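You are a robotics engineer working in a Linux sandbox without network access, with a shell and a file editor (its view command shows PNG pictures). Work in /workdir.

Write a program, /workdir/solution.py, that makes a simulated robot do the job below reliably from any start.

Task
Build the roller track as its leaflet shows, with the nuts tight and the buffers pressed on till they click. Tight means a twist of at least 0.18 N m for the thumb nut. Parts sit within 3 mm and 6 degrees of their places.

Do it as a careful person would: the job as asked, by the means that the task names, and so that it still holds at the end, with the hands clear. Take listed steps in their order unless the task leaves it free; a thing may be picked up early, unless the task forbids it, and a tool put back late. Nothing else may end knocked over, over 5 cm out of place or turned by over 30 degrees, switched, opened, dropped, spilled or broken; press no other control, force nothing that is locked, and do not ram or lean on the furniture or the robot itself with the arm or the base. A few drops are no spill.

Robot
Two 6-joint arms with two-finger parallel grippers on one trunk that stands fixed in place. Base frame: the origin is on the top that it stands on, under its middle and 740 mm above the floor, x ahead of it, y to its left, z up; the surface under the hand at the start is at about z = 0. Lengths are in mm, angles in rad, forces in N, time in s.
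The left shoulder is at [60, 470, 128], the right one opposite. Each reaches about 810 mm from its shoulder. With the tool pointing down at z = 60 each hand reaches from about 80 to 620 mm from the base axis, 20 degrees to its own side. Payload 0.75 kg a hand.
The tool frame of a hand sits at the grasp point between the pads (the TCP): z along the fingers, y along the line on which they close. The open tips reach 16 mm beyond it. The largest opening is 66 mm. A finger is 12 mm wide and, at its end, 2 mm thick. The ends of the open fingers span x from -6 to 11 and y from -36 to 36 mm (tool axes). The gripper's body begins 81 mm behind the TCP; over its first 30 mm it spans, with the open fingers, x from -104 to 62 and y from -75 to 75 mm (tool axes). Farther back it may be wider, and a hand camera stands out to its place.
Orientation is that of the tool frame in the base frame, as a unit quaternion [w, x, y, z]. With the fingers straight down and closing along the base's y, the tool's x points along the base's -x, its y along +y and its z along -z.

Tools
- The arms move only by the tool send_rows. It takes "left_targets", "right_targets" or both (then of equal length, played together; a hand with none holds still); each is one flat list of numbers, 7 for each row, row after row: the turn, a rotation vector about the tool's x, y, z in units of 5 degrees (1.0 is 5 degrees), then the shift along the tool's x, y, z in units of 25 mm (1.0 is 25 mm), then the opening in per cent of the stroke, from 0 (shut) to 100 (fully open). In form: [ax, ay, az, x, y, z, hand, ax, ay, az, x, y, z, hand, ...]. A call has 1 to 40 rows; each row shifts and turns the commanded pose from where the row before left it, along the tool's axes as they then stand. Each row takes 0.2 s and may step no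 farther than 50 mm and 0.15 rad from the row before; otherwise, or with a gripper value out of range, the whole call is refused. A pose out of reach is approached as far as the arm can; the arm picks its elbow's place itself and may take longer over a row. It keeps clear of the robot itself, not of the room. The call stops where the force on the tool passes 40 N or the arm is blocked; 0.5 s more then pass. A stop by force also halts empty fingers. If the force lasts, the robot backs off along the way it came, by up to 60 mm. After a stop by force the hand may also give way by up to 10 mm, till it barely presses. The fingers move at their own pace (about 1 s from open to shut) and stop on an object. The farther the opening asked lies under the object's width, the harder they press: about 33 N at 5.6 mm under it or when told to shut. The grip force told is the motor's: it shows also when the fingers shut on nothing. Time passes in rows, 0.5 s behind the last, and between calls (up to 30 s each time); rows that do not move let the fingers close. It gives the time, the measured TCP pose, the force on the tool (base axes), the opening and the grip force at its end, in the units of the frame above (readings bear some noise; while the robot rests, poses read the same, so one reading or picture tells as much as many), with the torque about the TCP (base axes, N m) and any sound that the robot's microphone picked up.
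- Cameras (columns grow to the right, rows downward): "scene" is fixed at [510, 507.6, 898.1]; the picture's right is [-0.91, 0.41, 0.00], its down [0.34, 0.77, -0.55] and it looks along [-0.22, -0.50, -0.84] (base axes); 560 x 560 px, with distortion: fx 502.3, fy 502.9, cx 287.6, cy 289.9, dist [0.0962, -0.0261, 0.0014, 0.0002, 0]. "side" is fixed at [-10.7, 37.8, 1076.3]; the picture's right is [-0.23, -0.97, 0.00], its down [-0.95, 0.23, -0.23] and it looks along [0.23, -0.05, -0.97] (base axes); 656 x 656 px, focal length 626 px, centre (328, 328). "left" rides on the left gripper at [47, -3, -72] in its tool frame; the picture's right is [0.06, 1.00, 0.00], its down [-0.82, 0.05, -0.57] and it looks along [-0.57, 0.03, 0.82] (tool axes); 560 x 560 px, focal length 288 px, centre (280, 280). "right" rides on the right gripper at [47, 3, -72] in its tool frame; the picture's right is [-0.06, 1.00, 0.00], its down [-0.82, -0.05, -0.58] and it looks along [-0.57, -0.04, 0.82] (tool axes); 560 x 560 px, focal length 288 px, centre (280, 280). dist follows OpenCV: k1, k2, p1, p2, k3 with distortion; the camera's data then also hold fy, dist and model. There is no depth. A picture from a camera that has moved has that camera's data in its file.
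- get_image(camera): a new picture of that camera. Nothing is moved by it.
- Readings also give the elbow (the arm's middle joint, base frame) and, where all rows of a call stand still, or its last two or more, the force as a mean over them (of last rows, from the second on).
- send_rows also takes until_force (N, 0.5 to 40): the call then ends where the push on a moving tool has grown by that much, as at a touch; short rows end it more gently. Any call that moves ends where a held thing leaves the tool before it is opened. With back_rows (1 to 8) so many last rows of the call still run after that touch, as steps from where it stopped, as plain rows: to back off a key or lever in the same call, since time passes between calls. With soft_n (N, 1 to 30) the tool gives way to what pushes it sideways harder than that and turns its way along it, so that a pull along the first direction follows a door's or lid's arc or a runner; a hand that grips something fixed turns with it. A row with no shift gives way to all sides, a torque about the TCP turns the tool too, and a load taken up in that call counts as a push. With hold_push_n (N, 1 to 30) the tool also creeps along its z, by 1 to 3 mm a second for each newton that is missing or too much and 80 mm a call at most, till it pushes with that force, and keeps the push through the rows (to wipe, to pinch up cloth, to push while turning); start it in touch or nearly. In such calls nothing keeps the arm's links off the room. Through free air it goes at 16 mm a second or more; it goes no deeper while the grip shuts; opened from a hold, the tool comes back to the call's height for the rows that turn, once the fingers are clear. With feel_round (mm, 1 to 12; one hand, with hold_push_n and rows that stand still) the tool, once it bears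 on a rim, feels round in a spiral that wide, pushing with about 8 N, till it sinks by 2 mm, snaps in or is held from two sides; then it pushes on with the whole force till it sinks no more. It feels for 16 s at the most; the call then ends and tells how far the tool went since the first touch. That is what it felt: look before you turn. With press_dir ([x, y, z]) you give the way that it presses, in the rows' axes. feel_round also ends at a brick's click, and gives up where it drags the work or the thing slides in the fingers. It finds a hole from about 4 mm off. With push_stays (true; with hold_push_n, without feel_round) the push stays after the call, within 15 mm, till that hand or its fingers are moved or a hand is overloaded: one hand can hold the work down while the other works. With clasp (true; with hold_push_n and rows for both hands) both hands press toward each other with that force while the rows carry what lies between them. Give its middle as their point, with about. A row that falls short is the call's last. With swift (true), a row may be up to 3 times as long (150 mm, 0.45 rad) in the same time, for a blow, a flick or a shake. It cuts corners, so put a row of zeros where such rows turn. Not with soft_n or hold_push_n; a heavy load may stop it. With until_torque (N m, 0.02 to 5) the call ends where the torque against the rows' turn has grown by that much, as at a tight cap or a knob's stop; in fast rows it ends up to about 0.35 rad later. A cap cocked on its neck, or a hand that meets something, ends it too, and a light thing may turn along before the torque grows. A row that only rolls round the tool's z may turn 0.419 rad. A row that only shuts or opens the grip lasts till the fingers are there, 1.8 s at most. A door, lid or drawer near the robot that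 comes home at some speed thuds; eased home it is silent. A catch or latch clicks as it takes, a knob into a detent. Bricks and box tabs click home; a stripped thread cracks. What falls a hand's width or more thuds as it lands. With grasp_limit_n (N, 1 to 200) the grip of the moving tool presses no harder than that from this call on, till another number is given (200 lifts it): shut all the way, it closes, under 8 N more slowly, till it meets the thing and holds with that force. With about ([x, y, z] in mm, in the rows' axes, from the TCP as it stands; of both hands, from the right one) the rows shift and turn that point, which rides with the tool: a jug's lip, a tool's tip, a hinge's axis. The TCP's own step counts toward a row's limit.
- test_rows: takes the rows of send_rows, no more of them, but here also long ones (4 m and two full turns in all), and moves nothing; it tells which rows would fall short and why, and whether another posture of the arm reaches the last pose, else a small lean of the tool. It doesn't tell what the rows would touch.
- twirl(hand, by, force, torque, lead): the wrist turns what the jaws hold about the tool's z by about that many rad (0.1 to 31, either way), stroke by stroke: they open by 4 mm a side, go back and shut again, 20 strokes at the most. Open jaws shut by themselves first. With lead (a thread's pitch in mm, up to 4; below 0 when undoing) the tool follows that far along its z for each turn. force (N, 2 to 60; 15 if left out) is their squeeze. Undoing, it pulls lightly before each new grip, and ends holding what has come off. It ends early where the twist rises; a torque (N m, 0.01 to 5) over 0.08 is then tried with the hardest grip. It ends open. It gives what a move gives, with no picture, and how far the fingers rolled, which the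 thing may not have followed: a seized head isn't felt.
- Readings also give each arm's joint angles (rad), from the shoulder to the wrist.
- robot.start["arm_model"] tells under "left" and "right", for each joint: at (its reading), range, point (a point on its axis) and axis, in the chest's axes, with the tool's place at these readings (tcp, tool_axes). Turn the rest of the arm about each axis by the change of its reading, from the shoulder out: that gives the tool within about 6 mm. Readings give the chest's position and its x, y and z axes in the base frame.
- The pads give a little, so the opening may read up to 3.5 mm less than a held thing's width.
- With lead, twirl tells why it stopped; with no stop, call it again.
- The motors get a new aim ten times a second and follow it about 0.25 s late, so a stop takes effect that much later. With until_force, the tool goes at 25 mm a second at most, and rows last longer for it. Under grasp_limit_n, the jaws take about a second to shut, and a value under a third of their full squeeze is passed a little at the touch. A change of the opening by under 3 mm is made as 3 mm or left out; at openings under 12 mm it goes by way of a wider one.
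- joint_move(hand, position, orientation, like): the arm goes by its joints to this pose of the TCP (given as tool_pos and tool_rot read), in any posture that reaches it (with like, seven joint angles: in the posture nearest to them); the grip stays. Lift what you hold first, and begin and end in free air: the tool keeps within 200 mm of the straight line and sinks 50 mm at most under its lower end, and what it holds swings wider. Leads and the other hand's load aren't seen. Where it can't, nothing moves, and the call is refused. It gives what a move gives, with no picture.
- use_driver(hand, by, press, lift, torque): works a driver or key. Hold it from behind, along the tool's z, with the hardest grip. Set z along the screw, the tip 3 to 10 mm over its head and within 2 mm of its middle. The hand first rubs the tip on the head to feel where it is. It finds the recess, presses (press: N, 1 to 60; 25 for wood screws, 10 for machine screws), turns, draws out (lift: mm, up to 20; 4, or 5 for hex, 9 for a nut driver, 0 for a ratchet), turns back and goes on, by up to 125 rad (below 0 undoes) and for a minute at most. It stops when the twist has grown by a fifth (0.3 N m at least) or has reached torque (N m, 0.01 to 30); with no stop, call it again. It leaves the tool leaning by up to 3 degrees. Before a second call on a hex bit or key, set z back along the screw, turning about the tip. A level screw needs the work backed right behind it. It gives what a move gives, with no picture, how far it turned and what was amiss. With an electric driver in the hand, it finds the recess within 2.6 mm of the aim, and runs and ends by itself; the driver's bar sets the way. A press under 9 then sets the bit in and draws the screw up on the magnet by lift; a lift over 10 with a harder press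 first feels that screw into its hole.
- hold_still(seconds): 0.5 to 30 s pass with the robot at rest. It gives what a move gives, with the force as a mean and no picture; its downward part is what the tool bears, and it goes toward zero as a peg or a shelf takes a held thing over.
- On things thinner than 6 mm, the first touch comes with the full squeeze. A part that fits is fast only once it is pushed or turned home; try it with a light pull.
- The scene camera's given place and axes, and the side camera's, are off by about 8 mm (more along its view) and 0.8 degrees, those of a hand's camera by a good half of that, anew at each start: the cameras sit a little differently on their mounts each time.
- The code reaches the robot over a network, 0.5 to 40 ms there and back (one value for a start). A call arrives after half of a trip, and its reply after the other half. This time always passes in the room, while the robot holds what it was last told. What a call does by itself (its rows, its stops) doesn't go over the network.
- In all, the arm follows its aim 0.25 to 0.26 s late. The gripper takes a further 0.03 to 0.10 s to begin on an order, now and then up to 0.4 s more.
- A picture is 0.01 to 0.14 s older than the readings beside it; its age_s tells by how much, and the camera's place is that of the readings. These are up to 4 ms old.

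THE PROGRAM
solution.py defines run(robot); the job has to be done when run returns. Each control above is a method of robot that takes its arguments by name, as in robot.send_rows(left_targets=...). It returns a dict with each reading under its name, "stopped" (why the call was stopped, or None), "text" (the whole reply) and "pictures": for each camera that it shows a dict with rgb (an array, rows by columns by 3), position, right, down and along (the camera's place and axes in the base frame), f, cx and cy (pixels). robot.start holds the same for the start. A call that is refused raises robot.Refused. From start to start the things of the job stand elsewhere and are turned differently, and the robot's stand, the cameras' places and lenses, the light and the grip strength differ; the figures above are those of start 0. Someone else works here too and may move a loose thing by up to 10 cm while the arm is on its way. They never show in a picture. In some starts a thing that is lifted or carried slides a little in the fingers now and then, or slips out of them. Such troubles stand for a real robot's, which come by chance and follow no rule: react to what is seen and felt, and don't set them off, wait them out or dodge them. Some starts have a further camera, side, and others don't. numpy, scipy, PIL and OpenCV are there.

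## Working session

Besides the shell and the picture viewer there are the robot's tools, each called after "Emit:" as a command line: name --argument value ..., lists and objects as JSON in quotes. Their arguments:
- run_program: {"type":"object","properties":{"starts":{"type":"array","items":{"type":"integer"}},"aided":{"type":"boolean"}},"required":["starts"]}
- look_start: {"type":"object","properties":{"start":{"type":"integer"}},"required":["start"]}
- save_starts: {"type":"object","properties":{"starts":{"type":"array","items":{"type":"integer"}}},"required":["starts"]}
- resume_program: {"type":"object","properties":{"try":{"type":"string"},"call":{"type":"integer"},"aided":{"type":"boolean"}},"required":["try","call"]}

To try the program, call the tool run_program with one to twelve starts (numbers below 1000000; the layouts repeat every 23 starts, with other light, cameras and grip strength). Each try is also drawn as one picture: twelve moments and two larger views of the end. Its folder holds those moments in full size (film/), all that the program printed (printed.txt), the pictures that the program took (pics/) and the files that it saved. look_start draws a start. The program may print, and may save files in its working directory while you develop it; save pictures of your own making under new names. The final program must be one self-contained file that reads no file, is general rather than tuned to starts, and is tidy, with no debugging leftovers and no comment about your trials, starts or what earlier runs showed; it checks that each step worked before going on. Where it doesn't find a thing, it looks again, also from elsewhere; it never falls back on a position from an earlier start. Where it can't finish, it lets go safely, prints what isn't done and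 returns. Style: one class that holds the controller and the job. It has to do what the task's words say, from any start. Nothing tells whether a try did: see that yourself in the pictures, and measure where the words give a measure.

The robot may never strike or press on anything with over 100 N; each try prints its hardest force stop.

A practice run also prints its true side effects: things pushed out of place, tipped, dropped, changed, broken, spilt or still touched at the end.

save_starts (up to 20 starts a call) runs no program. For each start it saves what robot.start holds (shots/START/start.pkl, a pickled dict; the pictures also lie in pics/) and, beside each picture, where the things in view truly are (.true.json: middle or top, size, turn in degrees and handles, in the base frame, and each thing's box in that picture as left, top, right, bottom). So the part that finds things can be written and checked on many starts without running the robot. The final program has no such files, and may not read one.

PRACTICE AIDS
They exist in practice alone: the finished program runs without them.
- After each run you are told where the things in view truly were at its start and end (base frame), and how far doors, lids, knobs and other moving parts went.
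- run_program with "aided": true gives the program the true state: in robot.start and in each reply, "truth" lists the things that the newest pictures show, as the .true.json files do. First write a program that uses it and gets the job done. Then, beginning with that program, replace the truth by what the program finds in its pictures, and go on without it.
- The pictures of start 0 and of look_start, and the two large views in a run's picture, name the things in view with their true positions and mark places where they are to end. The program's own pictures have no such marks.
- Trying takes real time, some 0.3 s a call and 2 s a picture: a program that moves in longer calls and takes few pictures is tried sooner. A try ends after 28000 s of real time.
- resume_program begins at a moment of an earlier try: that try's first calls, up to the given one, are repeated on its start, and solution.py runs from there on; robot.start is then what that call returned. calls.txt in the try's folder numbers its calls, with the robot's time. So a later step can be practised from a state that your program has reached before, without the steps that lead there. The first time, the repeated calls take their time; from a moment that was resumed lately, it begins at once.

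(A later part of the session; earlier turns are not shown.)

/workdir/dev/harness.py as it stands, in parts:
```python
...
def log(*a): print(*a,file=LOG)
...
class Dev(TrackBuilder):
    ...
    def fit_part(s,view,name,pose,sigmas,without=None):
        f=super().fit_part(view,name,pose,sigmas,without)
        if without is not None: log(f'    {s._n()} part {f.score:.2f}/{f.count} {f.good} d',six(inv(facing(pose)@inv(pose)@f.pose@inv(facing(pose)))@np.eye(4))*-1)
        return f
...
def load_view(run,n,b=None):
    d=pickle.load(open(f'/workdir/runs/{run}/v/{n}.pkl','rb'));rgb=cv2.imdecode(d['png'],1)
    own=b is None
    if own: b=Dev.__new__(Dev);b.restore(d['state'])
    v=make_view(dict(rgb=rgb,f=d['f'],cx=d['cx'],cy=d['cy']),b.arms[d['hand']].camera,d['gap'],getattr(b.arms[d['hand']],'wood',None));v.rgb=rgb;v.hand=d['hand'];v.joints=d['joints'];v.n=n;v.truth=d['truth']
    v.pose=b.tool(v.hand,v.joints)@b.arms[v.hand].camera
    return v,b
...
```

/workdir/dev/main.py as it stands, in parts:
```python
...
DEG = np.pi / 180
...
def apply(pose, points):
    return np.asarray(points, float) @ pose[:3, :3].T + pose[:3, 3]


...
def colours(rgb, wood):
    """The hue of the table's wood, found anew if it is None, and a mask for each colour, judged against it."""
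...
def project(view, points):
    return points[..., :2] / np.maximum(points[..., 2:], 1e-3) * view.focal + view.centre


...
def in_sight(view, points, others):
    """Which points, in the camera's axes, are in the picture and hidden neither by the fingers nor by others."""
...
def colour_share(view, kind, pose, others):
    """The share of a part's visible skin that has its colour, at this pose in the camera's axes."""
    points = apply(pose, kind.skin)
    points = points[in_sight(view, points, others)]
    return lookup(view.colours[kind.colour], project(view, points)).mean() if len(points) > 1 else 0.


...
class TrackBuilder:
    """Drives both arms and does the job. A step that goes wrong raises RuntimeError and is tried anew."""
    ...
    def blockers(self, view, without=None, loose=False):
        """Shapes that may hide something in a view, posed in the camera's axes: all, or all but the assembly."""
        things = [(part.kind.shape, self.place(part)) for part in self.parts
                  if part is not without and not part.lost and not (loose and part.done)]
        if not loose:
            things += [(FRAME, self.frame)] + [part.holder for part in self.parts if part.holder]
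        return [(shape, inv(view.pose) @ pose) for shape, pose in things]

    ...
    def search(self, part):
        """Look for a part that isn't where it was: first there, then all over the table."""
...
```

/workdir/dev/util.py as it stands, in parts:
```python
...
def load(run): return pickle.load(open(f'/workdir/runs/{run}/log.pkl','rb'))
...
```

View /tmp/a.png

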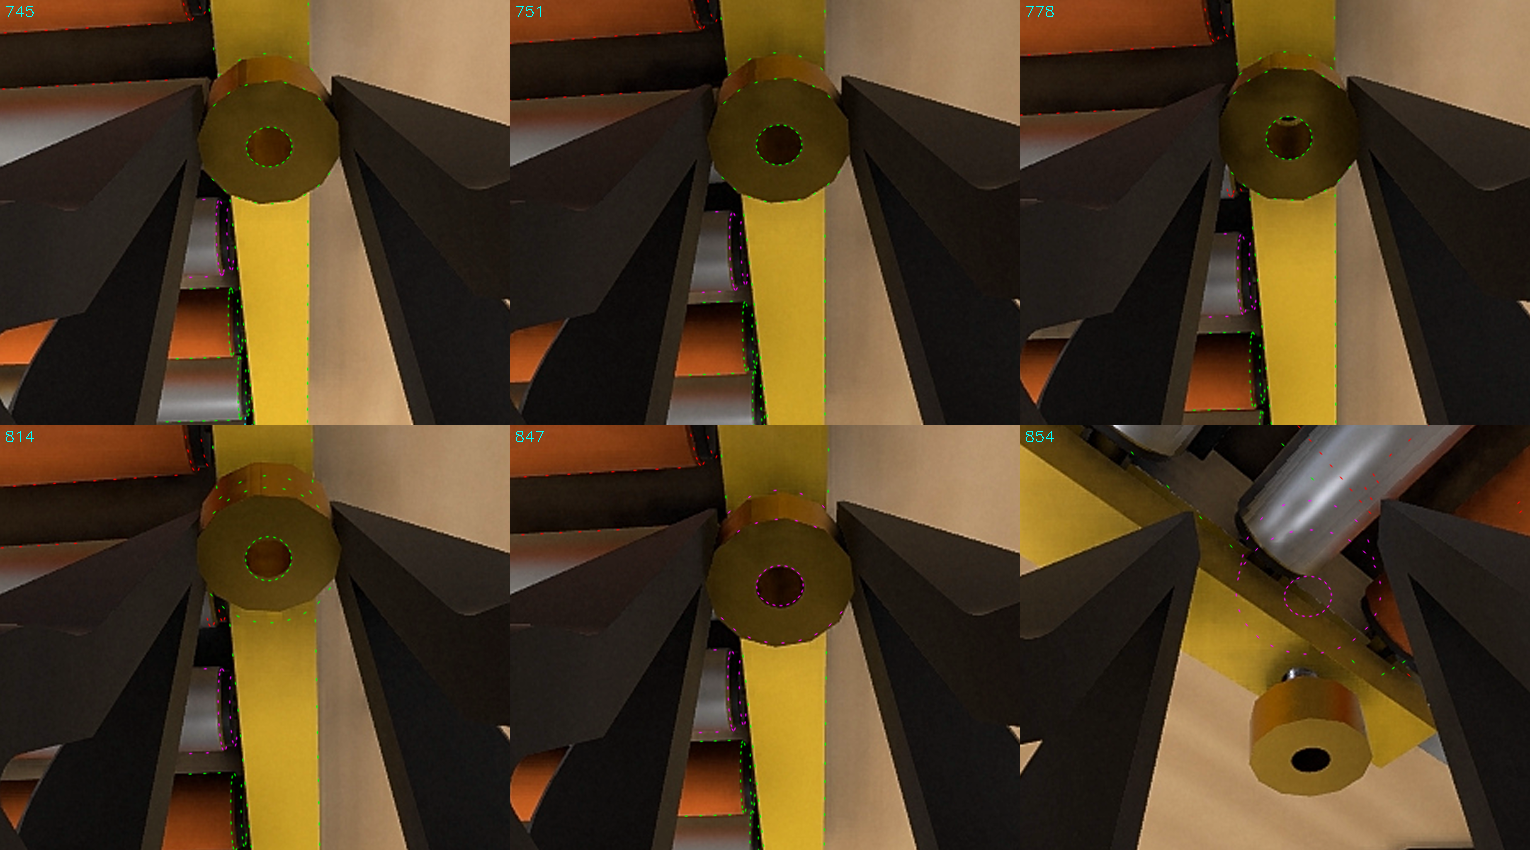

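```bash
cd /workdir/dev; export OMP_NUM_THREADS=1; cat > t32.py <<'E'
from harness import *
import re
for run in sys.argv[1:]:
    L=open(f'/workdir/runs/{run}/log.txt').read().split('\n')
    for i,l in enumerate(L):
        if 'roll room' in l:
            j=max(k for k in range(i) if '] grip' in L[k]);n=int(re.search(r'\[(\d+)\]',L[j])[1])
            d=pickle.load(open(f'/workdir/runs/{run}/v/{n}.pkl','rb'));p=[p for p in d['state']['parts'] if p.hand][0]
            tz=[t['centre'][2] for t in d['truth'] if 'nut' in t['name'] and t['centre'][2]>80]
            rolls=[]
            for m in L[i+1:]:
                if 'checkpoint' in m: break
                r=re.search(r'roll (-?[\d.]+) (\w+) twist (\S+) lag \S+ w (\S+) nut z \[(.*)\]',m)
                if r: rolls.append(f'{r[4]}/{r[5]}')
            print(run[4:],n,p.hand[0],'nut in tool',p.grip[:3,3].round(1),'tilt',(np.arcsin(p.grip[0,2])/DEG).round(1),'w',d['gap'],'true z',tz,L[i-1].split('F')[1],' '.join(rolls))
E
python t32.py 021_start37 021_start39 021_start42 021_start44 021_start45; grep -h "part 0" ../runs/021_start44/log.txt | tail -32 | cut -c1-80 | awk '{print $6,$7,$8,$9}' | tr '\n' ';'
```

```text
start37 518 r nut in tool [-2.7  0.2 11.9] tilt 0.9 w 24.1 true z [84.0]  [-3.0, -4.1, 9.1] h 6.8 24.5/81.0 24.5/83.6 24.5/82.8 24.5/81.7 24.5/81.3 24.5/79.8 24.5/78.8 24.8/77.5 24.5/77.0 24.5/77.0 24.5/77.0 24.5/77.0 24.5/77.0 24.5/77.0 24.5/77.0 24.5/77.0
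start37 631 r nut in tool [-1.4 -0.   9.4] tilt 1.7 w 25.5 true z [84.0]  [-3.0, -5.9, 6.2] h 6.8 24.5/81.1 24.5/83.3 24.5/82.7 24.5/81.8 24.5/80.5 24.5/79.5 24.5/78.5 24.8/77.6 25.9/77.6 25.9/77.6 25.9/77.6 25.9/77.6 25.9/77.6 25.9/77.6 25.9/77.6 25.9/77.6 25.9/77.6 25.9/77.6 25.9/77.6 25.9/77.6 25.9/77.6 25.9/77.6 25.9/77.6 25.5/77.6 25.2/77.6 24.8/77.6 24.5/77.6 24.5/77.6 24.8/77.6 25.5/77.3 25.5/77.3
start37 764 l nut in tool [-0.7  0.  11.9] tilt 1.2 w 24.1 true z []  [0.0, 0.4, 5.5] h 6.5 24.5/81.4 24.5/83.1 24.5/82.8 24.5/81.7 24.5/80.8 24.5/79.7 24.8/78.5 25.9/77.5 25.9/77.5 25.9/77.5 25.9/77.5 25.9/77.5 25.9/77.5 25.5/77.5 25.5/77.5 25.2/77.5 24.8/77.5 24.5/77.5 24.1/77.5 24.1/77.5 24.1/77.5 24.1/77.5 24.1/77.5 24.1/77.5 24.1/77.5 24.1/77.5 24.1/77.5
start37 878 l nut in tool [-0.5 -0.1 11. ] tilt 1.0 w 24.1 true z [84.0]  [-2.6, 2.7, 13.8] h 6.6 24.5/81.6 24.5/82.9 24.5/82.1 24.5/81.4 24.5/80.4 24.5/79.4 24.8/78.6 25.9/77.7 25.9/77.7 25.9/77.7 25.9/77.7 25.9/77.7 25.9/77.7 25.9/77.7 25.9/77.7 25.9/77.7 25.9/77.7 25.9/77.7 25.9/77.7 25.9/77.7 25.5/77.7 25.2/77.7 24.8/77.7 24.8/77.7 24.5/77.7 24.1/77.7 24.1/77.7
start39 671 r nut in tool [-0.8 -0.  10.5] tilt 1.0 w 24.2 true z [84.0]  [0.7, 0.5, 9.2] h 7.1 24.5/82.2 24.5/83.4 24.5/82.6 24.5/82.0 24.5/80.6 24.5/79.6 24.5/78.5 25.0/77.4 24.5/77.0 24.5/77.0
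start39 760 r nut in tool [-3.9  0.  13. ] tilt 2.2 w 24.2 true z []  [-2.9, -5.9, 7.2] h 6.9 24.5/82.5 24.5/82.7 24.5/82.1 24.5/81.3 24.5/80.1 24.5/79.5 24.5/78.4 24.8/77.6 24.2/77.1 24.2/77.1 24.2/77.1 24.2/77.1
start39 886 l nut in tool [-1.  0. 12.] tilt 1.7 w 24.0 true z [84.0]  [0.8, 0.7, 15.5] h 7.2 24.5/79.5 24.5/83.6 24.5/82.6 24.5/81.5 24.5/80.3 24.5/79.1 24.8/78.1 26.0/77.6 26.0/77.6 26.0/77.6 26.0/77.6 26.0/77.6 26.0/77.6 26.0/77.6 26.0/77.6 26.0/77.6 26.0/77.6 26.0/77.6 26.0/77.6 26.0/77.6 26.0/77.6 26.0/77.6 25.8/77.6 25.8/77.6 25.8/77.6 25.5/77.6 25.5/77.6
start39 979 r nut in tool [-3.9 -0.1 12.9] tilt 2.5 w 24.0 true z [85.0]  [-2.2, -7.6, 3.7] h 7.0 24.5/82.3 24.5/83.1 24.5/82.1 24.5/81.4 24.5/80.5 24.5/79.4 24.5/78.6 24.8/77.8 24.0/77.2 24.0/77.2 24.0/77.2 24.0/77.2 24.2/77.2 24.2/77.2 24.2/77.2
start42 562 r nut in tool [-3.1  0.3 12.9] tilt 2.6 w 24.1 true z [84.0]  [-5.3, -7.4, 5.1] h 6.9 24.5/82.1 24.5/82.8 24.5/82.2 24.8/81.3 24.5/80.3 24.5/79.3 24.5/78.1 24.8/77.0 25.6/76.8 25.6/76.8 25.6/76.8
start42 643 r nut in tool [-0.4 -0.1 11.3] tilt 1.1 w 24.1 true z [84.0]  [-0.4, -0.8, 16.6] h 7.2 24.5/81.7 24.5/83.1 24.5/82.4 24.5/81.4 24.5/80.5 24.5/79.4 24.5/78.5 24.8/77.3 24.8/77.3 24.8/77.3 24.5/77.3 24.1/77.3 24.1/77.3 24.1/77.3 24.1/77.3 24.1/77.3 24.1/77.3 24.1/77.3 24.1/77.3 24.1/77.3 24.1/77.3
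start42 767 l nut in tool [-1.2 -0.  12. ] tilt 2.1 w 24.1 true z []  [-3.0, 2.0, 4.8] h 6.7 24.5/81.9 24.5/83.4 24.5/82.5 24.5/81.6 24.5/80.6 24.5/79.4 24.8/78.3 25.6/77.1 25.6/77.1 25.6/77.1
start42 871 l nut in tool [-1.2 -0.  10.6] tilt 1.9 w 24.1 true z [86.0]  [-1.7, 6.7, 3.1] h 6.6 24.5/81.3 24.5/83.2 24.5/82.9 24.5/82.2 24.5/81.0 24.5/80.0 24.8/78.7 25.9/77.8 25.9/77.8 25.9/77.8 25.9/77.8 25.9/77.8 25.9/77.8
start44 733 r nut in tool [-1.5 -0.1 10.9] tilt 1.1 w 24.0 true z [84.0]  [-0.4, -2.6, 14.5] h 7.1 24.5/77.8 24.5/84.0 24.5/83.1 24.5/82.1 24.5/80.9 24.5/80.1 24.5/78.7 25.0/77.9 24.0/77.3 24.0/77.3 24.0/77.3 24.0/77.3 24.0/77.3 24.0/77.3 24.0/77.3 24.0/77.3 24.0/77.3 24.0/77.3
start44 822 r nut in tool [ 0.1  0.  11.1] tilt 1.6 w 24.2 true z [84.0]  [-3.5, -5.2, 6.2] h 7.1 24.5/80.9 24.5/83.1 24.5/82.1 24.5/81.6 24.5/80.3 24.5/79.2 24.5/78.2 24.8/77.4 25.2/77.0 25.2/77.0 25.2/77.0 25.2/77.0 25.2/77.0
start44 1027 l nut in tool [-0.5  0.  11.6] tilt 1.2 w 24.2 true z [84.0]  [0.7, 2.8, 14.6] h 6.0 24.5/78.0 24.5/83.7 24.5/82.7 24.5/81.5 24.5/80.8 24.5/79.6 24.8/78.4 24.5/77.8 24.5/77.8 24.5/77.8
start44 1119 l nut in tool [-0.7  0.1 10.5] tilt 1.5 w 24.0 true z []  [-1.8, 3.1, 14.6] h 5.7 24.5/77.5 24.5/83.3 24.5/82.8 24.5/81.6 24.5/80.4 24.5/79.3 25.0/78.5 26.0/77.0 25.8/77.0 25.8/77.0 25.2/77.0 25.0/77.0 24.8/77.0 24.5/77.0 24.2/77.0 24.0/77.0 24.0/77.0 24.0/77.0 24.0/77.0 24.0/77.0 24.0/77.0 24.0/77.0
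start45 652 r nut in tool [-0.2 -0.  11.5] tilt 1.9 w 25.8 true z []  [-0.4, 0.8, 15.8] h 6.8 26.4/80.6 24.7/82.9 24.5/82.3 24.7/81.6 24.7/80.1 24.7/79.7 24.7/78.6 24.8/77.4 25.8/77.2 25.8/77.2 25.8/77.2 25.8/77.2 25.7/77.2 25.3/77.2 25.2/77.2 24.7/77.2 24.5/77.2 24.1/77.2 24.1/77.2 24.1/77.2 24.1/77.2 24.1/77.2 24.1/77.2
start45 847 r nut in tool [-0.8 -0.   9. ] tilt 1.3 w 24.1 true z [84.0]  [-2.4, -5.7, 14.0] h 7.0 22.4/77.1
[ 0. -0.5 0.;[ 0.1 -0.1 0.;[ 0. 0.2 0.9;[ 0.4 -0.1 -0.3;[-0.4 0.2 0. -0.;[ 0.6 -0.3 5.7;[-0.2 -0.4 -1. -0.;[ 0.1 0.3 -1.2;[ 0.1 -0.4 -0.7;[-0.1 0.2 -1.1 -0.;[-0. -0. -1.2 -0.;[ 0.2 -0.1 -0.6;[-0.4 -0.3 0.6 0.;[ 0.2 0.3 -0.1;[-0.8 1. 0.6 -0.;[ 0.1 -0.9 0.;[ 0.1 -0.1 -0.2;[ 0.8 -0.4 5.8;[ 0.3 -0.4 -0.5;[-0. 0.3 -1.2 0.;[-0.1 -0.1 -1.2 -0.;[-0. 0. -1.1 -0.;[ 0.1 -0.1 -0.8;[-0.2 0.3 -1.6 0.;[ 0.2 -0.9 -0.2;[ 0.6 0.5 0.2;[ 0.9 0.5 -0.5;[ 0.6 0.6 -0.2;[ 0. 1.3 -0.2;[ 0.3 -0.3 -0.2;[-0.2 0.1 -0.4 -0.1;[-1.6 -0.7 -0.3 -0.2;
```

```bash
cd /workdir/runs; for s in 39 42 44; do echo == $s; grep -B7 -A6 "flag isn't where" 021_start$s/log.txt | cut -c1-190; done; echo == 35; grep -B3 -A2 "buffer isn't where" 021_start35/log.txt | cut -c1-190
```

```text
== 39
    [1050] roll 0.01 False twist 0.30 lag 0.045 w 24.2 nut z [77.2]
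    [1051] roll 0.01 False twist 0.29 lag 0.043 w 24.2 nut z [77.2]
    [1051] home True F [0.3, 3.0, -1.0] h 0.3
    [1055] frame 0.80/248 d [ 0.5 -1.2 -0.   0.1  0.   0.1]
== checkpoint 1055 t=1534.2 real=2198 cpu=222 flag
  plan flag at [ 420. -497.   66.] right cost 0.3 tilt 0 direct
    [1058] part 0.83/53 False d [-1.4 -0.2 -0.  -0.   0.1  0.5]
  !! mishap [1058] RuntimeError: the flag isn't where it was ['mount:1635', 'advance:1613', 'pick:1405', 'grasp:1381', 'sense_part:1352']
    [1060] part 0.86/47 False d [ 0.6 -0.4 -1.  -0.1 -1.3  0.3]
    [1062] part 0.78/43 False d [-0.6  0.4 -0.4  0.6 -0.8  0.3]
    [1066] part 0.84/80 True d [ 0.4 -1.2 -0.3 -0.1 -0.1  1.4]
== checkpoint 1066 t=1554.5 real=2218 cpu=224 flag
  plan flag at [ 419. -497.   66.] right cost 0.3 tilt 0 direct
    [1068] part 0.95/33 True d [-0.4 -0.1 -0.1  0.  -0.1  0.3]
== 42
    [927] home True F [-1.8, 3.0, -0.7] h 0.9
    [931] frame 0.84/203 d [ 0.   0.1  0.3 -0.1 -0.1 -0. ]
== checkpoint 931 t=1565.8 real=2309 cpu=338 flag
  plan flag at [ 438. -460.   66.] right cost 0.4 tilt 0 direct
    [935] part 0.89/51 True d [-0.5 -0.6 -0.  -0.   0.1  0.6]
    [936] settle 1x miss [-0.4  0.2 -0.6] rot [-0.3 -0.4 -0.3] F [1.0, 0.1, 1.7]
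    [937] part 0.93/62 False d [-1.  -0.2  0.2 -0.1  0.8  0. ]
  !! mishap [937] RuntimeError: the flag isn't where it was ['mount:1635', 'advance:1613', 'pick:1405', 'grasp:1381', 'sense_part:1352']
    [940] part 0.81/45 False d [ 1.2  0.7 -0.9  0.4 -1.2  0.1]
    [942] part 0.81/43 False d [ 0.7  0.4 -0.2  0.5 -1.  -0.6]
    [946] part 0.78/86 True d [ 0.2  1.5 -0.4 -0.1 -0.1  1.4]
== checkpoint 946 t=1591.7 real=2332 cpu=341 flag
  plan flag at [ 437. -461.   66.] right cost 0.4 tilt 0 direct
    [948] part 0.94/31 True d [ 0.3  0.  -0.2 -0.   0.   0.3]
== 44
    [1197] home True F [1.8, -2.6, -0.3] h 0.5
    [1201] frame 0.77/221 d [ 0.  -0.1  0.5  0.1  0.   0.1]
== checkpoint 1201 t=1794.3 real=2659 cpu=368 flag
  plan flag at [ 471. -428.   66.] right cost 0.4 tilt 0 direct
    [1205] part 0.85/30 True d [ 0.2 -0.9 -0.2  0.   0.  -0.7]
    [1206] settle 1x miss [0.4 0.5 0.9] rot [ 0.4 -0.1 -0.1] F [1.0, 0.1, 1.8]
    [1207] part 0.84/58 False d [ 0.6  0.5  0.2  0.3 -0.6  0.5]
  !! mishap [1207] RuntimeError: the flag isn't where it was ['mount:1635', 'advance:1613', 'pick:1405', 'grasp:1381', 'sense_part:1352']
    [1210] part 0.84/43 False d [ 0.9  0.5 -0.5  0.2 -1.   0.2]
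    [1212] part 0.86/43 False d [ 0.6  0.6 -0.2  0.4 -0.8 -0.3]
    [1220] part 0.82/86 True d [ 0.   1.3 -0.2 -0.1 -0.   0.9]
== checkpoint 1220 t=1826.9 real=2687 cpu=372 flag
  plan flag at [ 471. -428.   66.] right cost 0.4 tilt 0 direct
    [1222] part 0.94/53 True d [ 0.3 -0.3 -0.2  0.1 -0.1 -0.3]
== 35
  [293] send_rows {}   ['hardest press of base, trunk or arm so far: 47 N']
  [294] send_rows {}   ['hardest press of base, trunk or arm so far: 47 N']
    [295] part 0.00/0 False d [ 0.  0.  0.  0.  0. -0.]
  !! mishap [295] RuntimeError: the buffer isn't where it was ['mount:1635', 'advance:1610', 'find_hole:1217', 'sense_part:1352']
  [296] send_rows {}   ['hardest press of base, trunk or arm so far: 47 N']
  [297] send_rows {}   ['hardest press of base, trunk or arm so far: 47 N']
--
    [304] part 0.96/64 True d [-0.2 -0.6  1.4  0.8  0.8  0.5]
  [305] send_rows {}   ['the right upper arm leant on something, up to 37 N', 'hardest press of base, trunk or arm so far: 47 N']
    [306] part 0.96/10 False d [ 0.7  0.1 -0.1 -0.  -0.   0.9]
  !! mishap [306] RuntimeError: the buffer isn't where it was ['mount:1635', 'advance:1610', 'find_hole:1217', 'sense_part:1352']
  [307] send_rows {}   ['hardest press of base, trunk or arm so far: 47 N']
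  [308] send_rows {} STOPPED stopped in row 9 (right hand): the arm was blocked; the commanded pose is now the measured one ['the right upper arm leant on something, up to 20 N', 'hardest pr
```

```bash
cd /workdir/dev; export OMP_NUM_THREADS=1; cat > t33.py <<'E'
from harness import *
ims=[]
for run,n in (('021_start39',1058),('021_start39',1060),('021_start42',937),('021_start42',940),('021_start44',1207),('021_start44',1210)):
    v,b=load_view(run,n);p=[p for p in b.parts if p.name=='flag'][0];p.lost=False
    f=TrackBuilder.fit_part(b,v,'flag',p.pose,[2,2,1,.005,.005,.04],p);T=inv(v.pose)@f.pose
    o=b.blockers(v,p);pts=apply(T,p.kind.skin);s=in_sight(v,pts,o)
    print(run,n,f.score,colour_share(v,p.kind,T,o),s.sum())
    im=np.clip(v.rgb[:,:,::-1]*1.3,0,255).astype(np.uint8).copy();m=im.copy();m[v.colours['blue']]=(255,255,0)
    for q,ok in zip(project(v,pts),s): 
        if ok: cv2.circle(m,q.astype(int),2,(0,0,255),-1)
    ims.append(np.vstack([im[60:460,150:410],m[60:460,150:410]]))
cv2.imwrite('/tmp/a.png',np.hstack(ims))
E
python t33.py
```

```text
021_start39 1058 0.8240733430761036 0.3076923076923077 13
021_start39 1060 0.8248260010268903 0.3076923076923077 13
021_start42 937 0.9288761376460252 0.5384615384615384 13
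021_start42 940 0.824631360918637 0.15384615384615385 13
021_start44 1207 0.8395244479998748 0.5384615384615384 13
021_start44 1210 0.8134415265990651 0.15384615384615385 13
```

View /tmp/a.png

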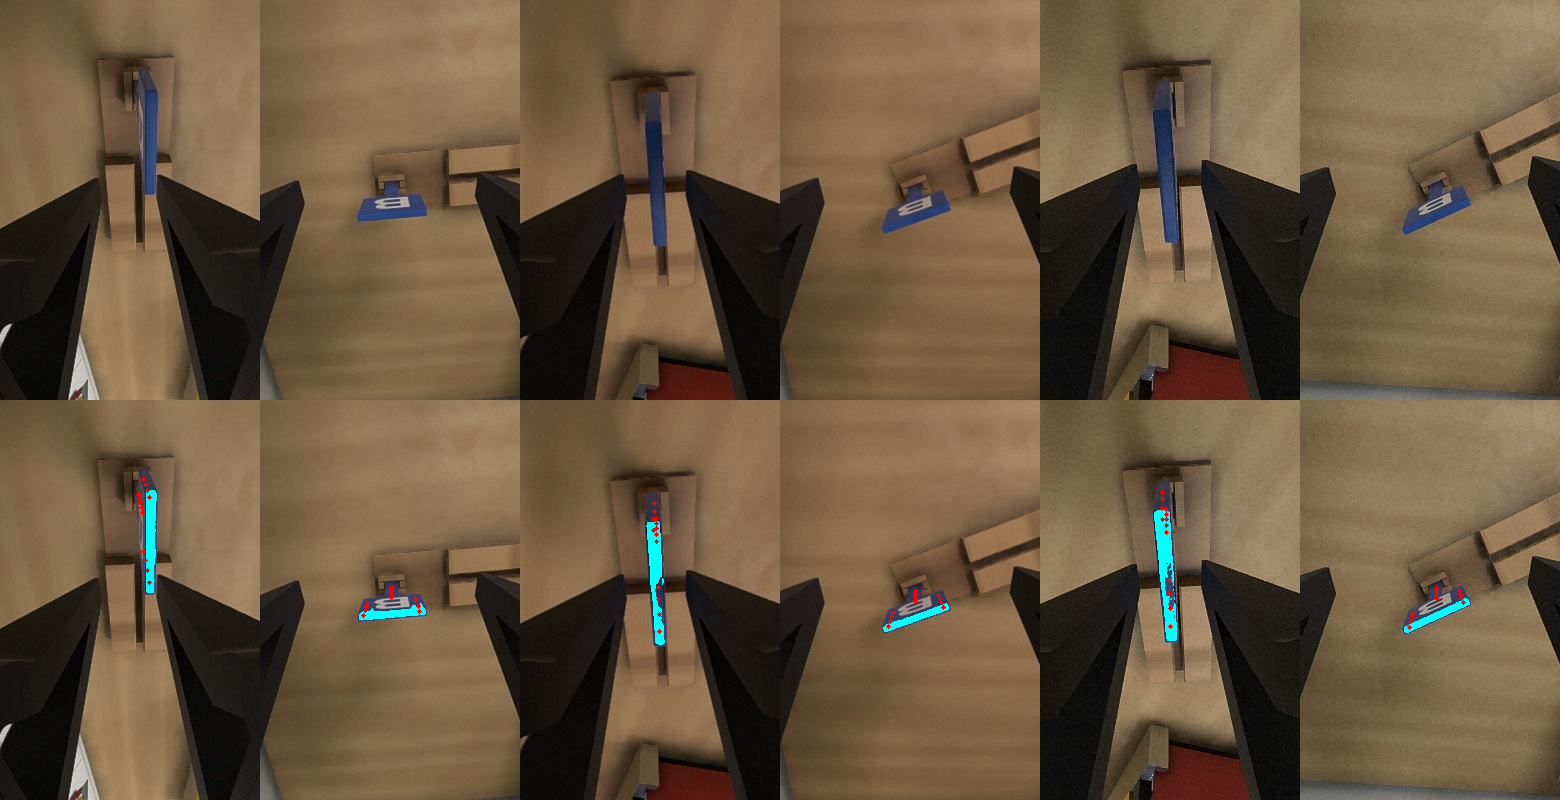

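```bash
cd /workdir/runs; for s in 39 44; do echo == $s; n=$(grep -n "rail won't" 021_start$s/log.txt | head -1 | cut -d: -f1); m=$(head -$n 021_start$s/log.txt | grep -n "plan rail" | tail -1 | cut -d: -f1); sed -n "$m,$((n+32))p" 021_start$s/log.txt | grep -v "\] frame\|settle" | cut -c1-130; done
```

```text
== 39
  plan rail at [408. -59.   9.] right cost 1.2 tilt 0 direct
    [436] part 0.98/67 True d [0.2 0.1 0.2 0.  0.  0. ]
    [438] part 0.97/64 True d [-0.  -0.1  0.1  0.  -0.  -0. ]
    [447] grip 0.91/55 d [-0.7 -0.1  0.8 -0.  -0.3  1.4] w 21.2 in frame [-24.9  85.7  84. ]
    [456] grip 0.95/57 d [-1.3  0.1  0.4 -0.1  3.1 -1.7] w 21.2 in frame [-28.4  77.9  91.9]
    [466] grip 0.96/57 d [-0.2 -0.   0.1  0.   0.5  0.2] w 21.2 in frame [-28.8  77.7  83.6]
    [468] grip 0.96/57 d [ 0.1 -0.  -0.1 -0.  -0.2  0. ] w 21.2 in frame [-28.1  77.5  82.3]
    [470] grip 0.94/57 d [-0.  0. -0. -0.  0.  0.] w 21.2 in frame [-27.1  77.9  96. ]
    [479] grip 0.95/57 d [-0.  -0.   0.1 -0.  -0.   0. ] w 21.2 in frame [-29.   78.2  93. ]
    [489] grip 0.96/57 d [-0.3  0.   0.1  0.   3.   0.2] w 21.2 in frame [-28.3  78.4  78.7]
    [491] grip 0.96/57 d [-0.5 -0.   0.1  0.   3.5  0. ] w 21.2 in frame [-27.9  78.5  79.1]
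    [493] grip 0.94/58 d [-0.5  0.   0.3  0.2  2.2  0.8] w 21.2 in frame [-28.3  76.9  87.3]
    [502] grip 0.96/58 d [-0.3 -0.   0.   0.   0.1  0. ] w 21.2 in frame [-25.7  76.4  92.1]
    [512] grip 0.96/58 d [-0.2  0.  -0.  -0.   0.7 -0.2] w 21.2 in frame [-27.   76.8  84.8]
    [514] grip 0.95/58 d [-0.1  0.   0.1 -0.   0.6 -0.2] w 21.2 in frame [-28.7  77.8  85.2]
    [516] grip 0.96/58 d [-0.  -0.   0.  -0.  -0.1 -0. ] w 21.2 in frame [-29.4  76.1  92.5]
    [525] grip 0.95/58 d [-0.1  0.  -0.  -0.   0.  -0. ] w 21.2 in frame [-29.6  77.5  93.5]
    [535] grip 0.96/58 d [ 0.  -0.  -0.1 -0.   0.2 -0.2] w 21.2 in frame [-29.6  77.5  84.8]
    [537] grip 0.96/58 d [-0.1 -0.   0.  -0.   0.5 -0.1] w 21.2 in frame [-29.7  77.3  85. ]
    [539] grip 0.96/58 d [ 0.  -0.   0.1 -0.  -0.5  0. ] w 21.2 in frame [-26.9  75.   85. ]
    [548] grip 0.94/58 d [ 0.   0.  -0.1 -0.   0.  -0. ] w 21.2 in frame [-28.4  79.   94.2]
    [558] grip 0.94/58 d [ 0. -0. -0.  0.  0. -0.] w 21.2 in frame [-28.2  78.2  86.1]
    [560] grip 0.96/58 d [-0.1  0.   0.1 -0.   0.9 -0.1] w 21.2 in frame [-28.4  78.9  84.9]
    [562] grip 0.96/58 d [-0.  -0.  -0.   0.  -0.3  0. ] w 21.2 in frame [-28.4  77.1  91.9]
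    [571] grip 0.94/58 d [-0.2  0.   0.1  0.   0.  -0. ] w 21.2 in frame [-27.9  73.6  92.1]
    [581] grip 0.96/58 d [-0.1  0.   0.1  0.  -0.  -0. ] w 21.2 in frame [-28.6  74.6  84.1]
    [583] grip 0.96/58 d [ 0.1 -0.  -0.1 -0.  -0.9 -0. ] w 21.2 in frame [-29.   74.8  81.8]
  !! mishap [584] RuntimeError: the rail won't go in ['mount:1635', 'advance:1616', 'set_in:1474']
== checkpoint 584 t=832.8 real=1219 cpu=176 rail
  plan rail at [344. -55.  95.] right cost 0.8 tilt 13 direct
    [587] grip 0.96/58 d [-0.  -0.   0.  -0.  -0.1 -0. ] w 21.2 in frame [-29.7  71.1  96.5]
    [590] grip 0.96/58 d [ 0.   0.  -0.1 -0.   0.  -0. ] w 21.2 in frame [-29.2  78.3  92.5]
    [600] grip 0.97/58 d [ 0.1  0.  -0.  -0.  -0.  -0. ] w 21.2 in frame [-28.6  78.7  85.3]
    [602] grip 0.97/58 d [ 0.1  0.  -0.  -0.  -0.  -0. ] w 21.2 in frame [-28.3  78.2  77.2]
    [605] lower False F [-2.4, -4.2, 18.6] h 14.8
  [607] send_rows {'hold_push_n': 6, 'feel_round': 2, 'press_dir': [0.2146753612484884, 0.029323641707368522, 0.9762451604539961]}
    [608] grip 0.94/50 d [-0.4 -0.  -0.2 -0.   4.  -0. ] w 21.2 in frame [-28.9  76.7  58.1]
    [608] lower True F [0.1, 0.3, 5.3] h -0.1
    [608] home True F [0.1, 0.3, 5.3] h -0.1
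    [611] part 0.93/59 True d [ 0.1 -1.1  0.4 -0.1  0.   0.1]
    [611] SITS rail True [ 1.5 -0.5  0.8]
== checkpoint 611 t=863.8 real=1269 cpu=180 rail
  plan rail at [ 453. -151.    9.] right cost 1.2 tilt 0 direct
    [614] part 0.98/66 True d [-0.3  0.2  0.3  0.  -0.  -0.1]
    [616] part 0.97/64 True d [-0.3 -0.1  0.   0.  -0.  -0.1]
    [622] grip 0.94/56 d [-0.2 -0.  -2.  -0.  -0.   0. ] w 21.2 in frame [-30.7 -76.7 102.7]
    [624] grip 0.95/56 d [ 0.1  0.  -0.2 -0.   0.   0. ] w 21.2 in frame [-28.9 -78.1  94.3]
== 44
  plan rail at [483.  27.   9.] left cost 2.3 tilt 20 direct
    [551] part 0.97/66 True d [-1.2 -0.1 -0.1 -0.1  0.  -0.2]
    [553] part 0.95/64 True d [ 0.3 -0.5 -0.6 -0.1  0.   0. ]
    [561] grip 0.92/44 d [-0.1  0.  -0.2 -0.   0.3  0.1] w 21.2 in frame [-30.   78.9  89.1]
    [563] grip 0.90/45 d [-0.2  0.  -0.  -0.   0.1 -0. ] w 21.2 in frame [-28.6  77.2  92.6]
    [569] grip 0.94/45 d [ 0.2  0.  -0.1  0.  -0.1 -0. ] w 21.2 in frame [-28.5  78.5  85.6]
    [571] grip 0.93/44 d [ 0.3 -0.  -0.2  0.  -0.8 -0. ] w 21.2 in frame [-27.9  79.3  85. ]
    [573] grip 0.93/44 d [ 0.1 -0.   0.1  0.  -0.1 -0. ] w 21.2 in frame [-28.1  78.8  94.4]
    [578] grip 0.93/44 d [ 0.1 -0.  -0.  -0.   0.  -0. ] w 21.2 in frame [-29.1  77.7  92.1]
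    [582] grip 0.92/44 d [ 0.2  0.  -0.1  0.  -0.  -0. ] w 21.2 in frame [-27.8  78.1  86.9]
    [584] grip 0.90/44 d [ 0.3  0.1 -0.6  0.  -0.6 -0. ] w 21.2 in frame [-27.6  78.6  85.3]
    [586] grip 0.93/44 d [-0.4 -0.1  0.5  0.  -0.2 -0. ] w 21.2 in frame [-29.8  78.5  93.3]
    [588] grip 0.91/44 d [ 0.   0.   0.1  0.  -0.1 -0. ] w 21.2 in frame [-26.9  78.6  94.6]
    [595] grip 0.88/43 d [-0.3 -0.   0.  -0.  -1.  -0. ] w 21.2 in frame [-26.1  78.5  84.7]
    [597] grip 0.93/43 d [ 0.   0.  -0.1  0.  -0.2 -0. ] w 21.2 in frame [-25.7  78.8  84.9]
    [599] grip 0.93/44 d [ 0.4  0.  -0.   0.   0.6 -0.1] w 21.2 in frame [-28.5  77.1  84.8]
    [605] grip 0.93/44 d [-0.1  0.  -0.  -0.   0.3 -0. ] w 21.2 in frame [-30.4  77.5  92. ]
    [615] grip 0.93/44 d [-0.3 -0.   0.2 -0.  -0.1  0. ] w 21.2 in frame [-30.8  78.2  86.4]
    [617] grip 0.92/42 d [-0.   0.  -0.2  0.  -1.3 -0. ] w 21.2 in frame [-30.1  78.5  84.6]
    [619] grip 0.89/42 d [ 0.   0.   0.1 -0.  -0.   0. ] w 21.2 in frame [-27.4  79.   95.4]
    [623] grip 0.91/42 d [ 0.1  0.  -0.  -0.  -0.   0. ] w 21.2 in frame [-28.5  79.4  91.1]
    [627] grip 0.91/42 d [-0.1 -0.  -0.1 -0.  -0.4  0. ] w 21.2 in frame [-26.9  80.1  84.3]
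    [629] grip 0.91/43 d [ 0.  -0.  -0.1 -0.  -0.7  0. ] w 21.2 in frame [-26.4  80.6  84.5]
    [631] grip 0.91/42 d [ 0.1  0.  -0.   0.   0.4 -0. ] w 21.2 in frame [-31.2  77.9  85.3]
    [634] grip 0.93/42 d [ 0.2  0.  -0.2 -0.   0.1  0. ] w 21.2 in frame [-28.6  75.8  92.6]
    [639] grip 0.84/42 d [-0.2 -0.   0.1 -0.  -0.   0. ] w 21.2 in frame [-28.3  76.9  86.9]
    [641] grip 0.88/41 d [-0.3 -0.  -0.1 -0.  -0.8  0. ] w 21.2 in frame [-28.4  77.1  84.5]
  !! mishap [642] RuntimeError: the rail won't go in ['mount:1635', 'advance:1616', 'set_in:1474']
== checkpoint 642 t=1033.5 real=1574 cpu=308 rail
  plan rail at [372.   0.  94.] left cost 2.5 tilt 24 direct
    [645] grip 0.84/41 d [ 0.3  0.   0.   0.  -0.1 -0. ] w 21.2 in frame [-27.9  79.4  97.2]
    [648] grip 0.79/40 d [ 0.  -0.   0.1 -0.  -0.1  0. ] w 21.2 in frame [-28.2  77.5  91.4]
    [652] grip 0.91/40 d [-0.1  0.  -0.1  0.  -0.2 -0. ] w 21.2 in frame [-28.2  78.2  85.3]
    [654] grip 0.90/40 d [ 0.1 -0.  -0.1 -0.  -0.3  0. ] w 21.2 in frame [-28.1  78.3  84.5]
    [656] grip 0.91/40 d [ 0.4  0.  -0.2  0.   0.1 -0. ] w 21.2 in frame [-28.5  77.7  93.2]
    [659] grip 0.90/40 d [ 0.3 -0.  -0.  -0.  -0.   0. ] w 21.2 in frame [-28.4  77.2  90.9]
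    [663] grip 0.95/38 d [-0.1 -0.  -0.  -0.  -0.9 -0. ] w 21.2 in frame [-26.   79.6  84.7]
    [665] grip 0.95/37 d [-0.1 -0.  -0.   0.  -0.5 -0. ] w 21.2 in frame [-26.4  79.7  84.6]
    [667] grip 0.90/38 d [ 0.5  0.1 -0.2  0.   0.6 -0.1] w 21.2 in frame [-30.4  77.1  85.1]
    [671] grip 0.93/38 d [-0.2  0.   0.  -0.   0.3  0. ] w 21.2 in frame [-27.3  77.8  94.2]
    [681] grip 0.87/38 d [-0.5 -0.  -0.   0.  -0.5 -0. ] w 21.2 in frame [-27.4  79.2  84.3]
    [683] grip 0.82/34 d [ 0.3  0.  -0.   0.  -0.7 -0.1] w 21.2 in frame [-25.9  80.4  84.9]
```

```bash
cd /workdir/runs; sed -n '/\[447\] grip/,/\[514\] grip/p' 021_start39/log.txt | cut -c1-150;  sed -n '/\[561\] grip/,/\[599\] grip/p' 021_start44/log.txt | cut -c1-150; for s in 37 39 42 44 45; do awk '/plan rail/{p=1;n=0;print $0} p&&/grip/{n++} /SITS rail/{print n" looks"; p=0}' 021_start$s/log.txt; done
```

```text
    [447] grip 0.91/55 d [-0.7 -0.1  0.8 -0.  -0.3  1.4] w 21.2 in frame [-24.9  85.7  84. ]
    [447] frame 0.84/107 d [ 0.7  0.8  0.6 -0.1  0.  -0. ]
    [455] settle 8x miss [-0.1  0.7  1. ] rot [-0.4  0.6  1.2] F [1.6, 3.0, -1.4]
    [456] grip 0.95/57 d [-1.3  0.1  0.4 -0.1  3.1 -1.7] w 21.2 in frame [-28.4  77.9  91.9]
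    [456] frame 0.75/74 d [-0.5 -0.4 -0.9  0.1  0.1 -0.2]
    [464] settle 8x miss [ 0.5  0.1 -0.1] rot [0.2 0.5 1.7] F [3.1, 5.4, -0.9]
    [466] grip 0.96/57 d [-0.2 -0.   0.1  0.   0.5  0.2] w 21.2 in frame [-28.8  77.7  83.6]
    [466] frame 0.83/69 d [-0.4  0.1 -0.  -0.   0.1  0.2]
    [468] grip 0.96/57 d [ 0.1 -0.  -0.1 -0.  -0.2  0. ] w 21.2 in frame [-28.1  77.5  82.3]
    [468] frame 0.80/67 d [ 0.5  0.   0.4 -0.  -0.2 -0.1]
    [470] grip 0.94/57 d [-0.  0. -0. -0.  0.  0.] w 21.2 in frame [-27.1  77.9  96. ]
    [470] frame 0.80/80 d [ 0.1  0.4  0.1  0.  -0.  -0. ]
    [478] settle 8x miss [-0.2 -0.4 -0.1] rot [ 0.3 -0.1  1.5] F [-0.9, -1.5, -0.9]
    [479] grip 0.95/57 d [-0.  -0.   0.1 -0.  -0.   0. ] w 21.2 in frame [-29.   78.2  93. ]
    [479] frame 0.79/77 d [-0.1 -0.1  0.2 -0.1  0.  -0. ]
    [487] settle 8x miss [-0.9 -0.6 -0.4] rot [ 0.6 -1.   1.6] F [0.5, 1.0, -0.4]
    [489] grip 0.96/57 d [-0.3  0.   0.1  0.   3.   0.2] w 21.2 in frame [-28.3  78.4  78.7]
    [489] frame 0.79/67 d [-0.1 -0.3 -0.4  0.   0.  -0.1]
    [491] grip 0.96/57 d [-0.5 -0.   0.1  0.   3.5  0. ] w 21.2 in frame [-27.9  78.5  79.1]
    [491] frame 0.79/64 d [ 0.3 -0.2  0.3  0.  -0.  -0.1]
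    [493] grip 0.94/58 d [-0.5  0.   0.3  0.2  2.2  0.8] w 21.2 in frame [-28.3  76.9  87.3]
    [493] frame 0.83/78 d [-0.3  0.3 -0.6  0.   0.   0.3]
    [501] settle 8x miss [1.7 1.6 1. ] rot [0.5 0.3 1.8] F [2.1, 3.3, -2.0]
    [502] grip 0.96/58 d [-0.3 -0.   0.   0.   0.1  0. ] w 21.2 in frame [-25.7  76.4  92.1]
    [502] frame 0.82/82 d [ 0.3 -0.1  0.5  0.  -0.  -0.3]
    [510] settle 8x miss [ 1.4  0.2 -0.7] rot [0.1 1.1 1.9] F [2.2, 2.6, -1.8]
    [512] grip 0.96/58 d [-0.2  0.  -0.  -0.   0.7 -0.2] w 21.2 in frame [-27.   76.8  84.8]
    [512] frame 0.84/74 d [-0.1 -0.2 -0.2 -0.   0.   0.2]
    [514] grip 0.95/58 d [-0.1  0.   0.1 -0.   0.6 -0.2] w 21.2 in frame [-28.7  77.8  85.2]
    [561] grip 0.92/44 d [-0.1  0.  -0.2 -0.   0.3  0.1] w 21.2 in frame [-30.   78.9  89.1]
    [561] frame 0.87/94 d [ 0.   2.  -0.5  0.  -0.1 -0.1]
    [562] settle 1x miss [0.7 0.1 0.3] rot [-0.3  0.1  0.1] F [4.9, -5.0, -0.6]
    [563] grip 0.90/45 d [-0.2  0.  -0.  -0.   0.1 -0. ] w 21.2 in frame [-28.6  77.2  92.6]
    [563] frame 0.88/101 d [ 0.1  0.9  0.5 -0.   0.   0. ]
    [567] settle 4x miss [0.3 0.1 0.2] rot [-0.2 -1.  -0.2] F [4.7, -5.3, -0.8]
    [569] grip 0.94/45 d [ 0.2  0.  -0.1  0.  -0.1 -0. ] w 21.2 in frame [-28.5  78.5  85.6]
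    [569] frame 0.88/93 d [-0.1 -0.  -0.5 -0.   0.  -0.1]
    [571] grip 0.93/44 d [ 0.3 -0.  -0.2  0.  -0.8 -0. ] w 21.2 in frame [-27.9  79.3  85. ]
    [571] frame 0.88/94 d [-0.3  0.  -0.1  0.   0.  -0. ]
    [573] grip 0.93/44 d [ 0.1 -0.   0.1  0.  -0.1 -0. ] w 21.2 in frame [-28.1  78.8  94.4]
    [573] frame 0.87/105 d [0.1 1.5 0.2 0.  0.  0.1]
    [577] settle 4x miss [ 0.4 -0.6  0.9] rot [ 0.  -0.2  0.3] F [2.9, -4.6, -1.5]
    [578] grip 0.93/44 d [ 0.1 -0.  -0.  -0.   0.  -0. ] w 21.2 in frame [-29.1  77.7  92.1]
    [578] frame 0.88/102 d [ 0.  -0.   0.  -0.1  0.  -0. ]
    [580] settle 2x miss [-0.1  0.2 -0.6] rot [-0.2 -0.7  0.1] F [3.9, -4.7, 0.9]
    [582] grip 0.92/44 d [ 0.2  0.  -0.1  0.  -0.  -0. ] w 21.2 in frame [-27.8  78.1  86.9]
    [582] frame 0.89/97 d [-0.  -0.1  0.2 -0.   0.  -0. ]
    [584] grip 0.90/44 d [ 0.3  0.1 -0.6  0.  -0.6 -0. ] w 21.2 in frame [-27.6  78.6  85.3]
    [584] frame 0.89/95 d [ 0.   0.  -0.4  0.  -0.   0. ]
    [586] grip 0.93/44 d [-0.4 -0.1  0.5  0.  -0.2 -0. ] w 21.2 in frame [-29.8  78.5  93.3]
    [586] frame 0.88/102 d [-0.1  1.1  0.2  0.   0.  -0. ]
    [587] settle 1x miss [-0.5  0.2 -1.6] rot [ 0.3  0.4 -0.3] F [-2.4, 2.2, 0.4]
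    [588] grip 0.91/44 d [ 0.   0.   0.1  0.  -0.1 -0. ] w 21.2 in frame [-26.9  78.6  94.6]
    [588] frame 0.89/105 d [ 0.2  0.2 -0.2 -0.   0.   0. ]
    [593] settle 5x miss [-0.3  0.2  2. ] rot [ 0.2 -0.1  0.1] F [0.1, -0.6, -0.3]
    [595] grip 0.88/43 d [-0.3 -0.   0.  -0.  -1.  -0. ] w 21.2 in frame [-26.1  78.5  84.7]
    [595] frame 0.88/98 d [-0.  -0.1  0.1 -0.  -0.   0. ]
    [597] grip 0.93/43 d [ 0.   0.  -0.1  0.  -0.2 -0. ] w 21.2 in frame [-25.7  78.8  84.9]
    [597] frame 0.89/98 d [-0.1 -0.   0.2  0.   0.  -0. ]
    [599] grip 0.93/44 d [ 0.4  0.  -0.   0.   0.6 -0.1] w 21.2 in frame [-28.5  77.1  84.8]
  plan rail at [418.  -1.   9.] right cost 1.7 tilt 10 direct
3 looks
  plan rail at [462. -85.   9.] right cost 1.3 tilt 0 direct
5 looks
  plan rail at [408. -59.   9.] right cost 1.2 tilt 0 direct
  plan rail at [344. -55.  95.] right cost 0.8 tilt 13 direct
5 looks
  plan rail at [ 453. -151.    9.] right cost 1.2 tilt 0 direct
4 looks
  plan rail at [432.  -9.   9.] right cost 1.7 tilt 10 direct
3 looks
  plan rail at [484. -49.   9.] right cost 2.1 tilt 10 direct
3 looks
  plan rail at [418.  -3.   9.] left cost 1.9 tilt 10 direct
6 looks
  plan rail at [483.  27.   9.] left cost 2.3 tilt 20 direct
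  plan rail at [372.   0.  94.] left cost 2.5 tilt 24 direct
19 looks
  plan rail at [417. -21.   9.] right cost 6.3 tilt 20 direct
4 looks
  plan rail at [473. -44.   9.] right cost 1.8 tilt 10 direct
5 looks
```

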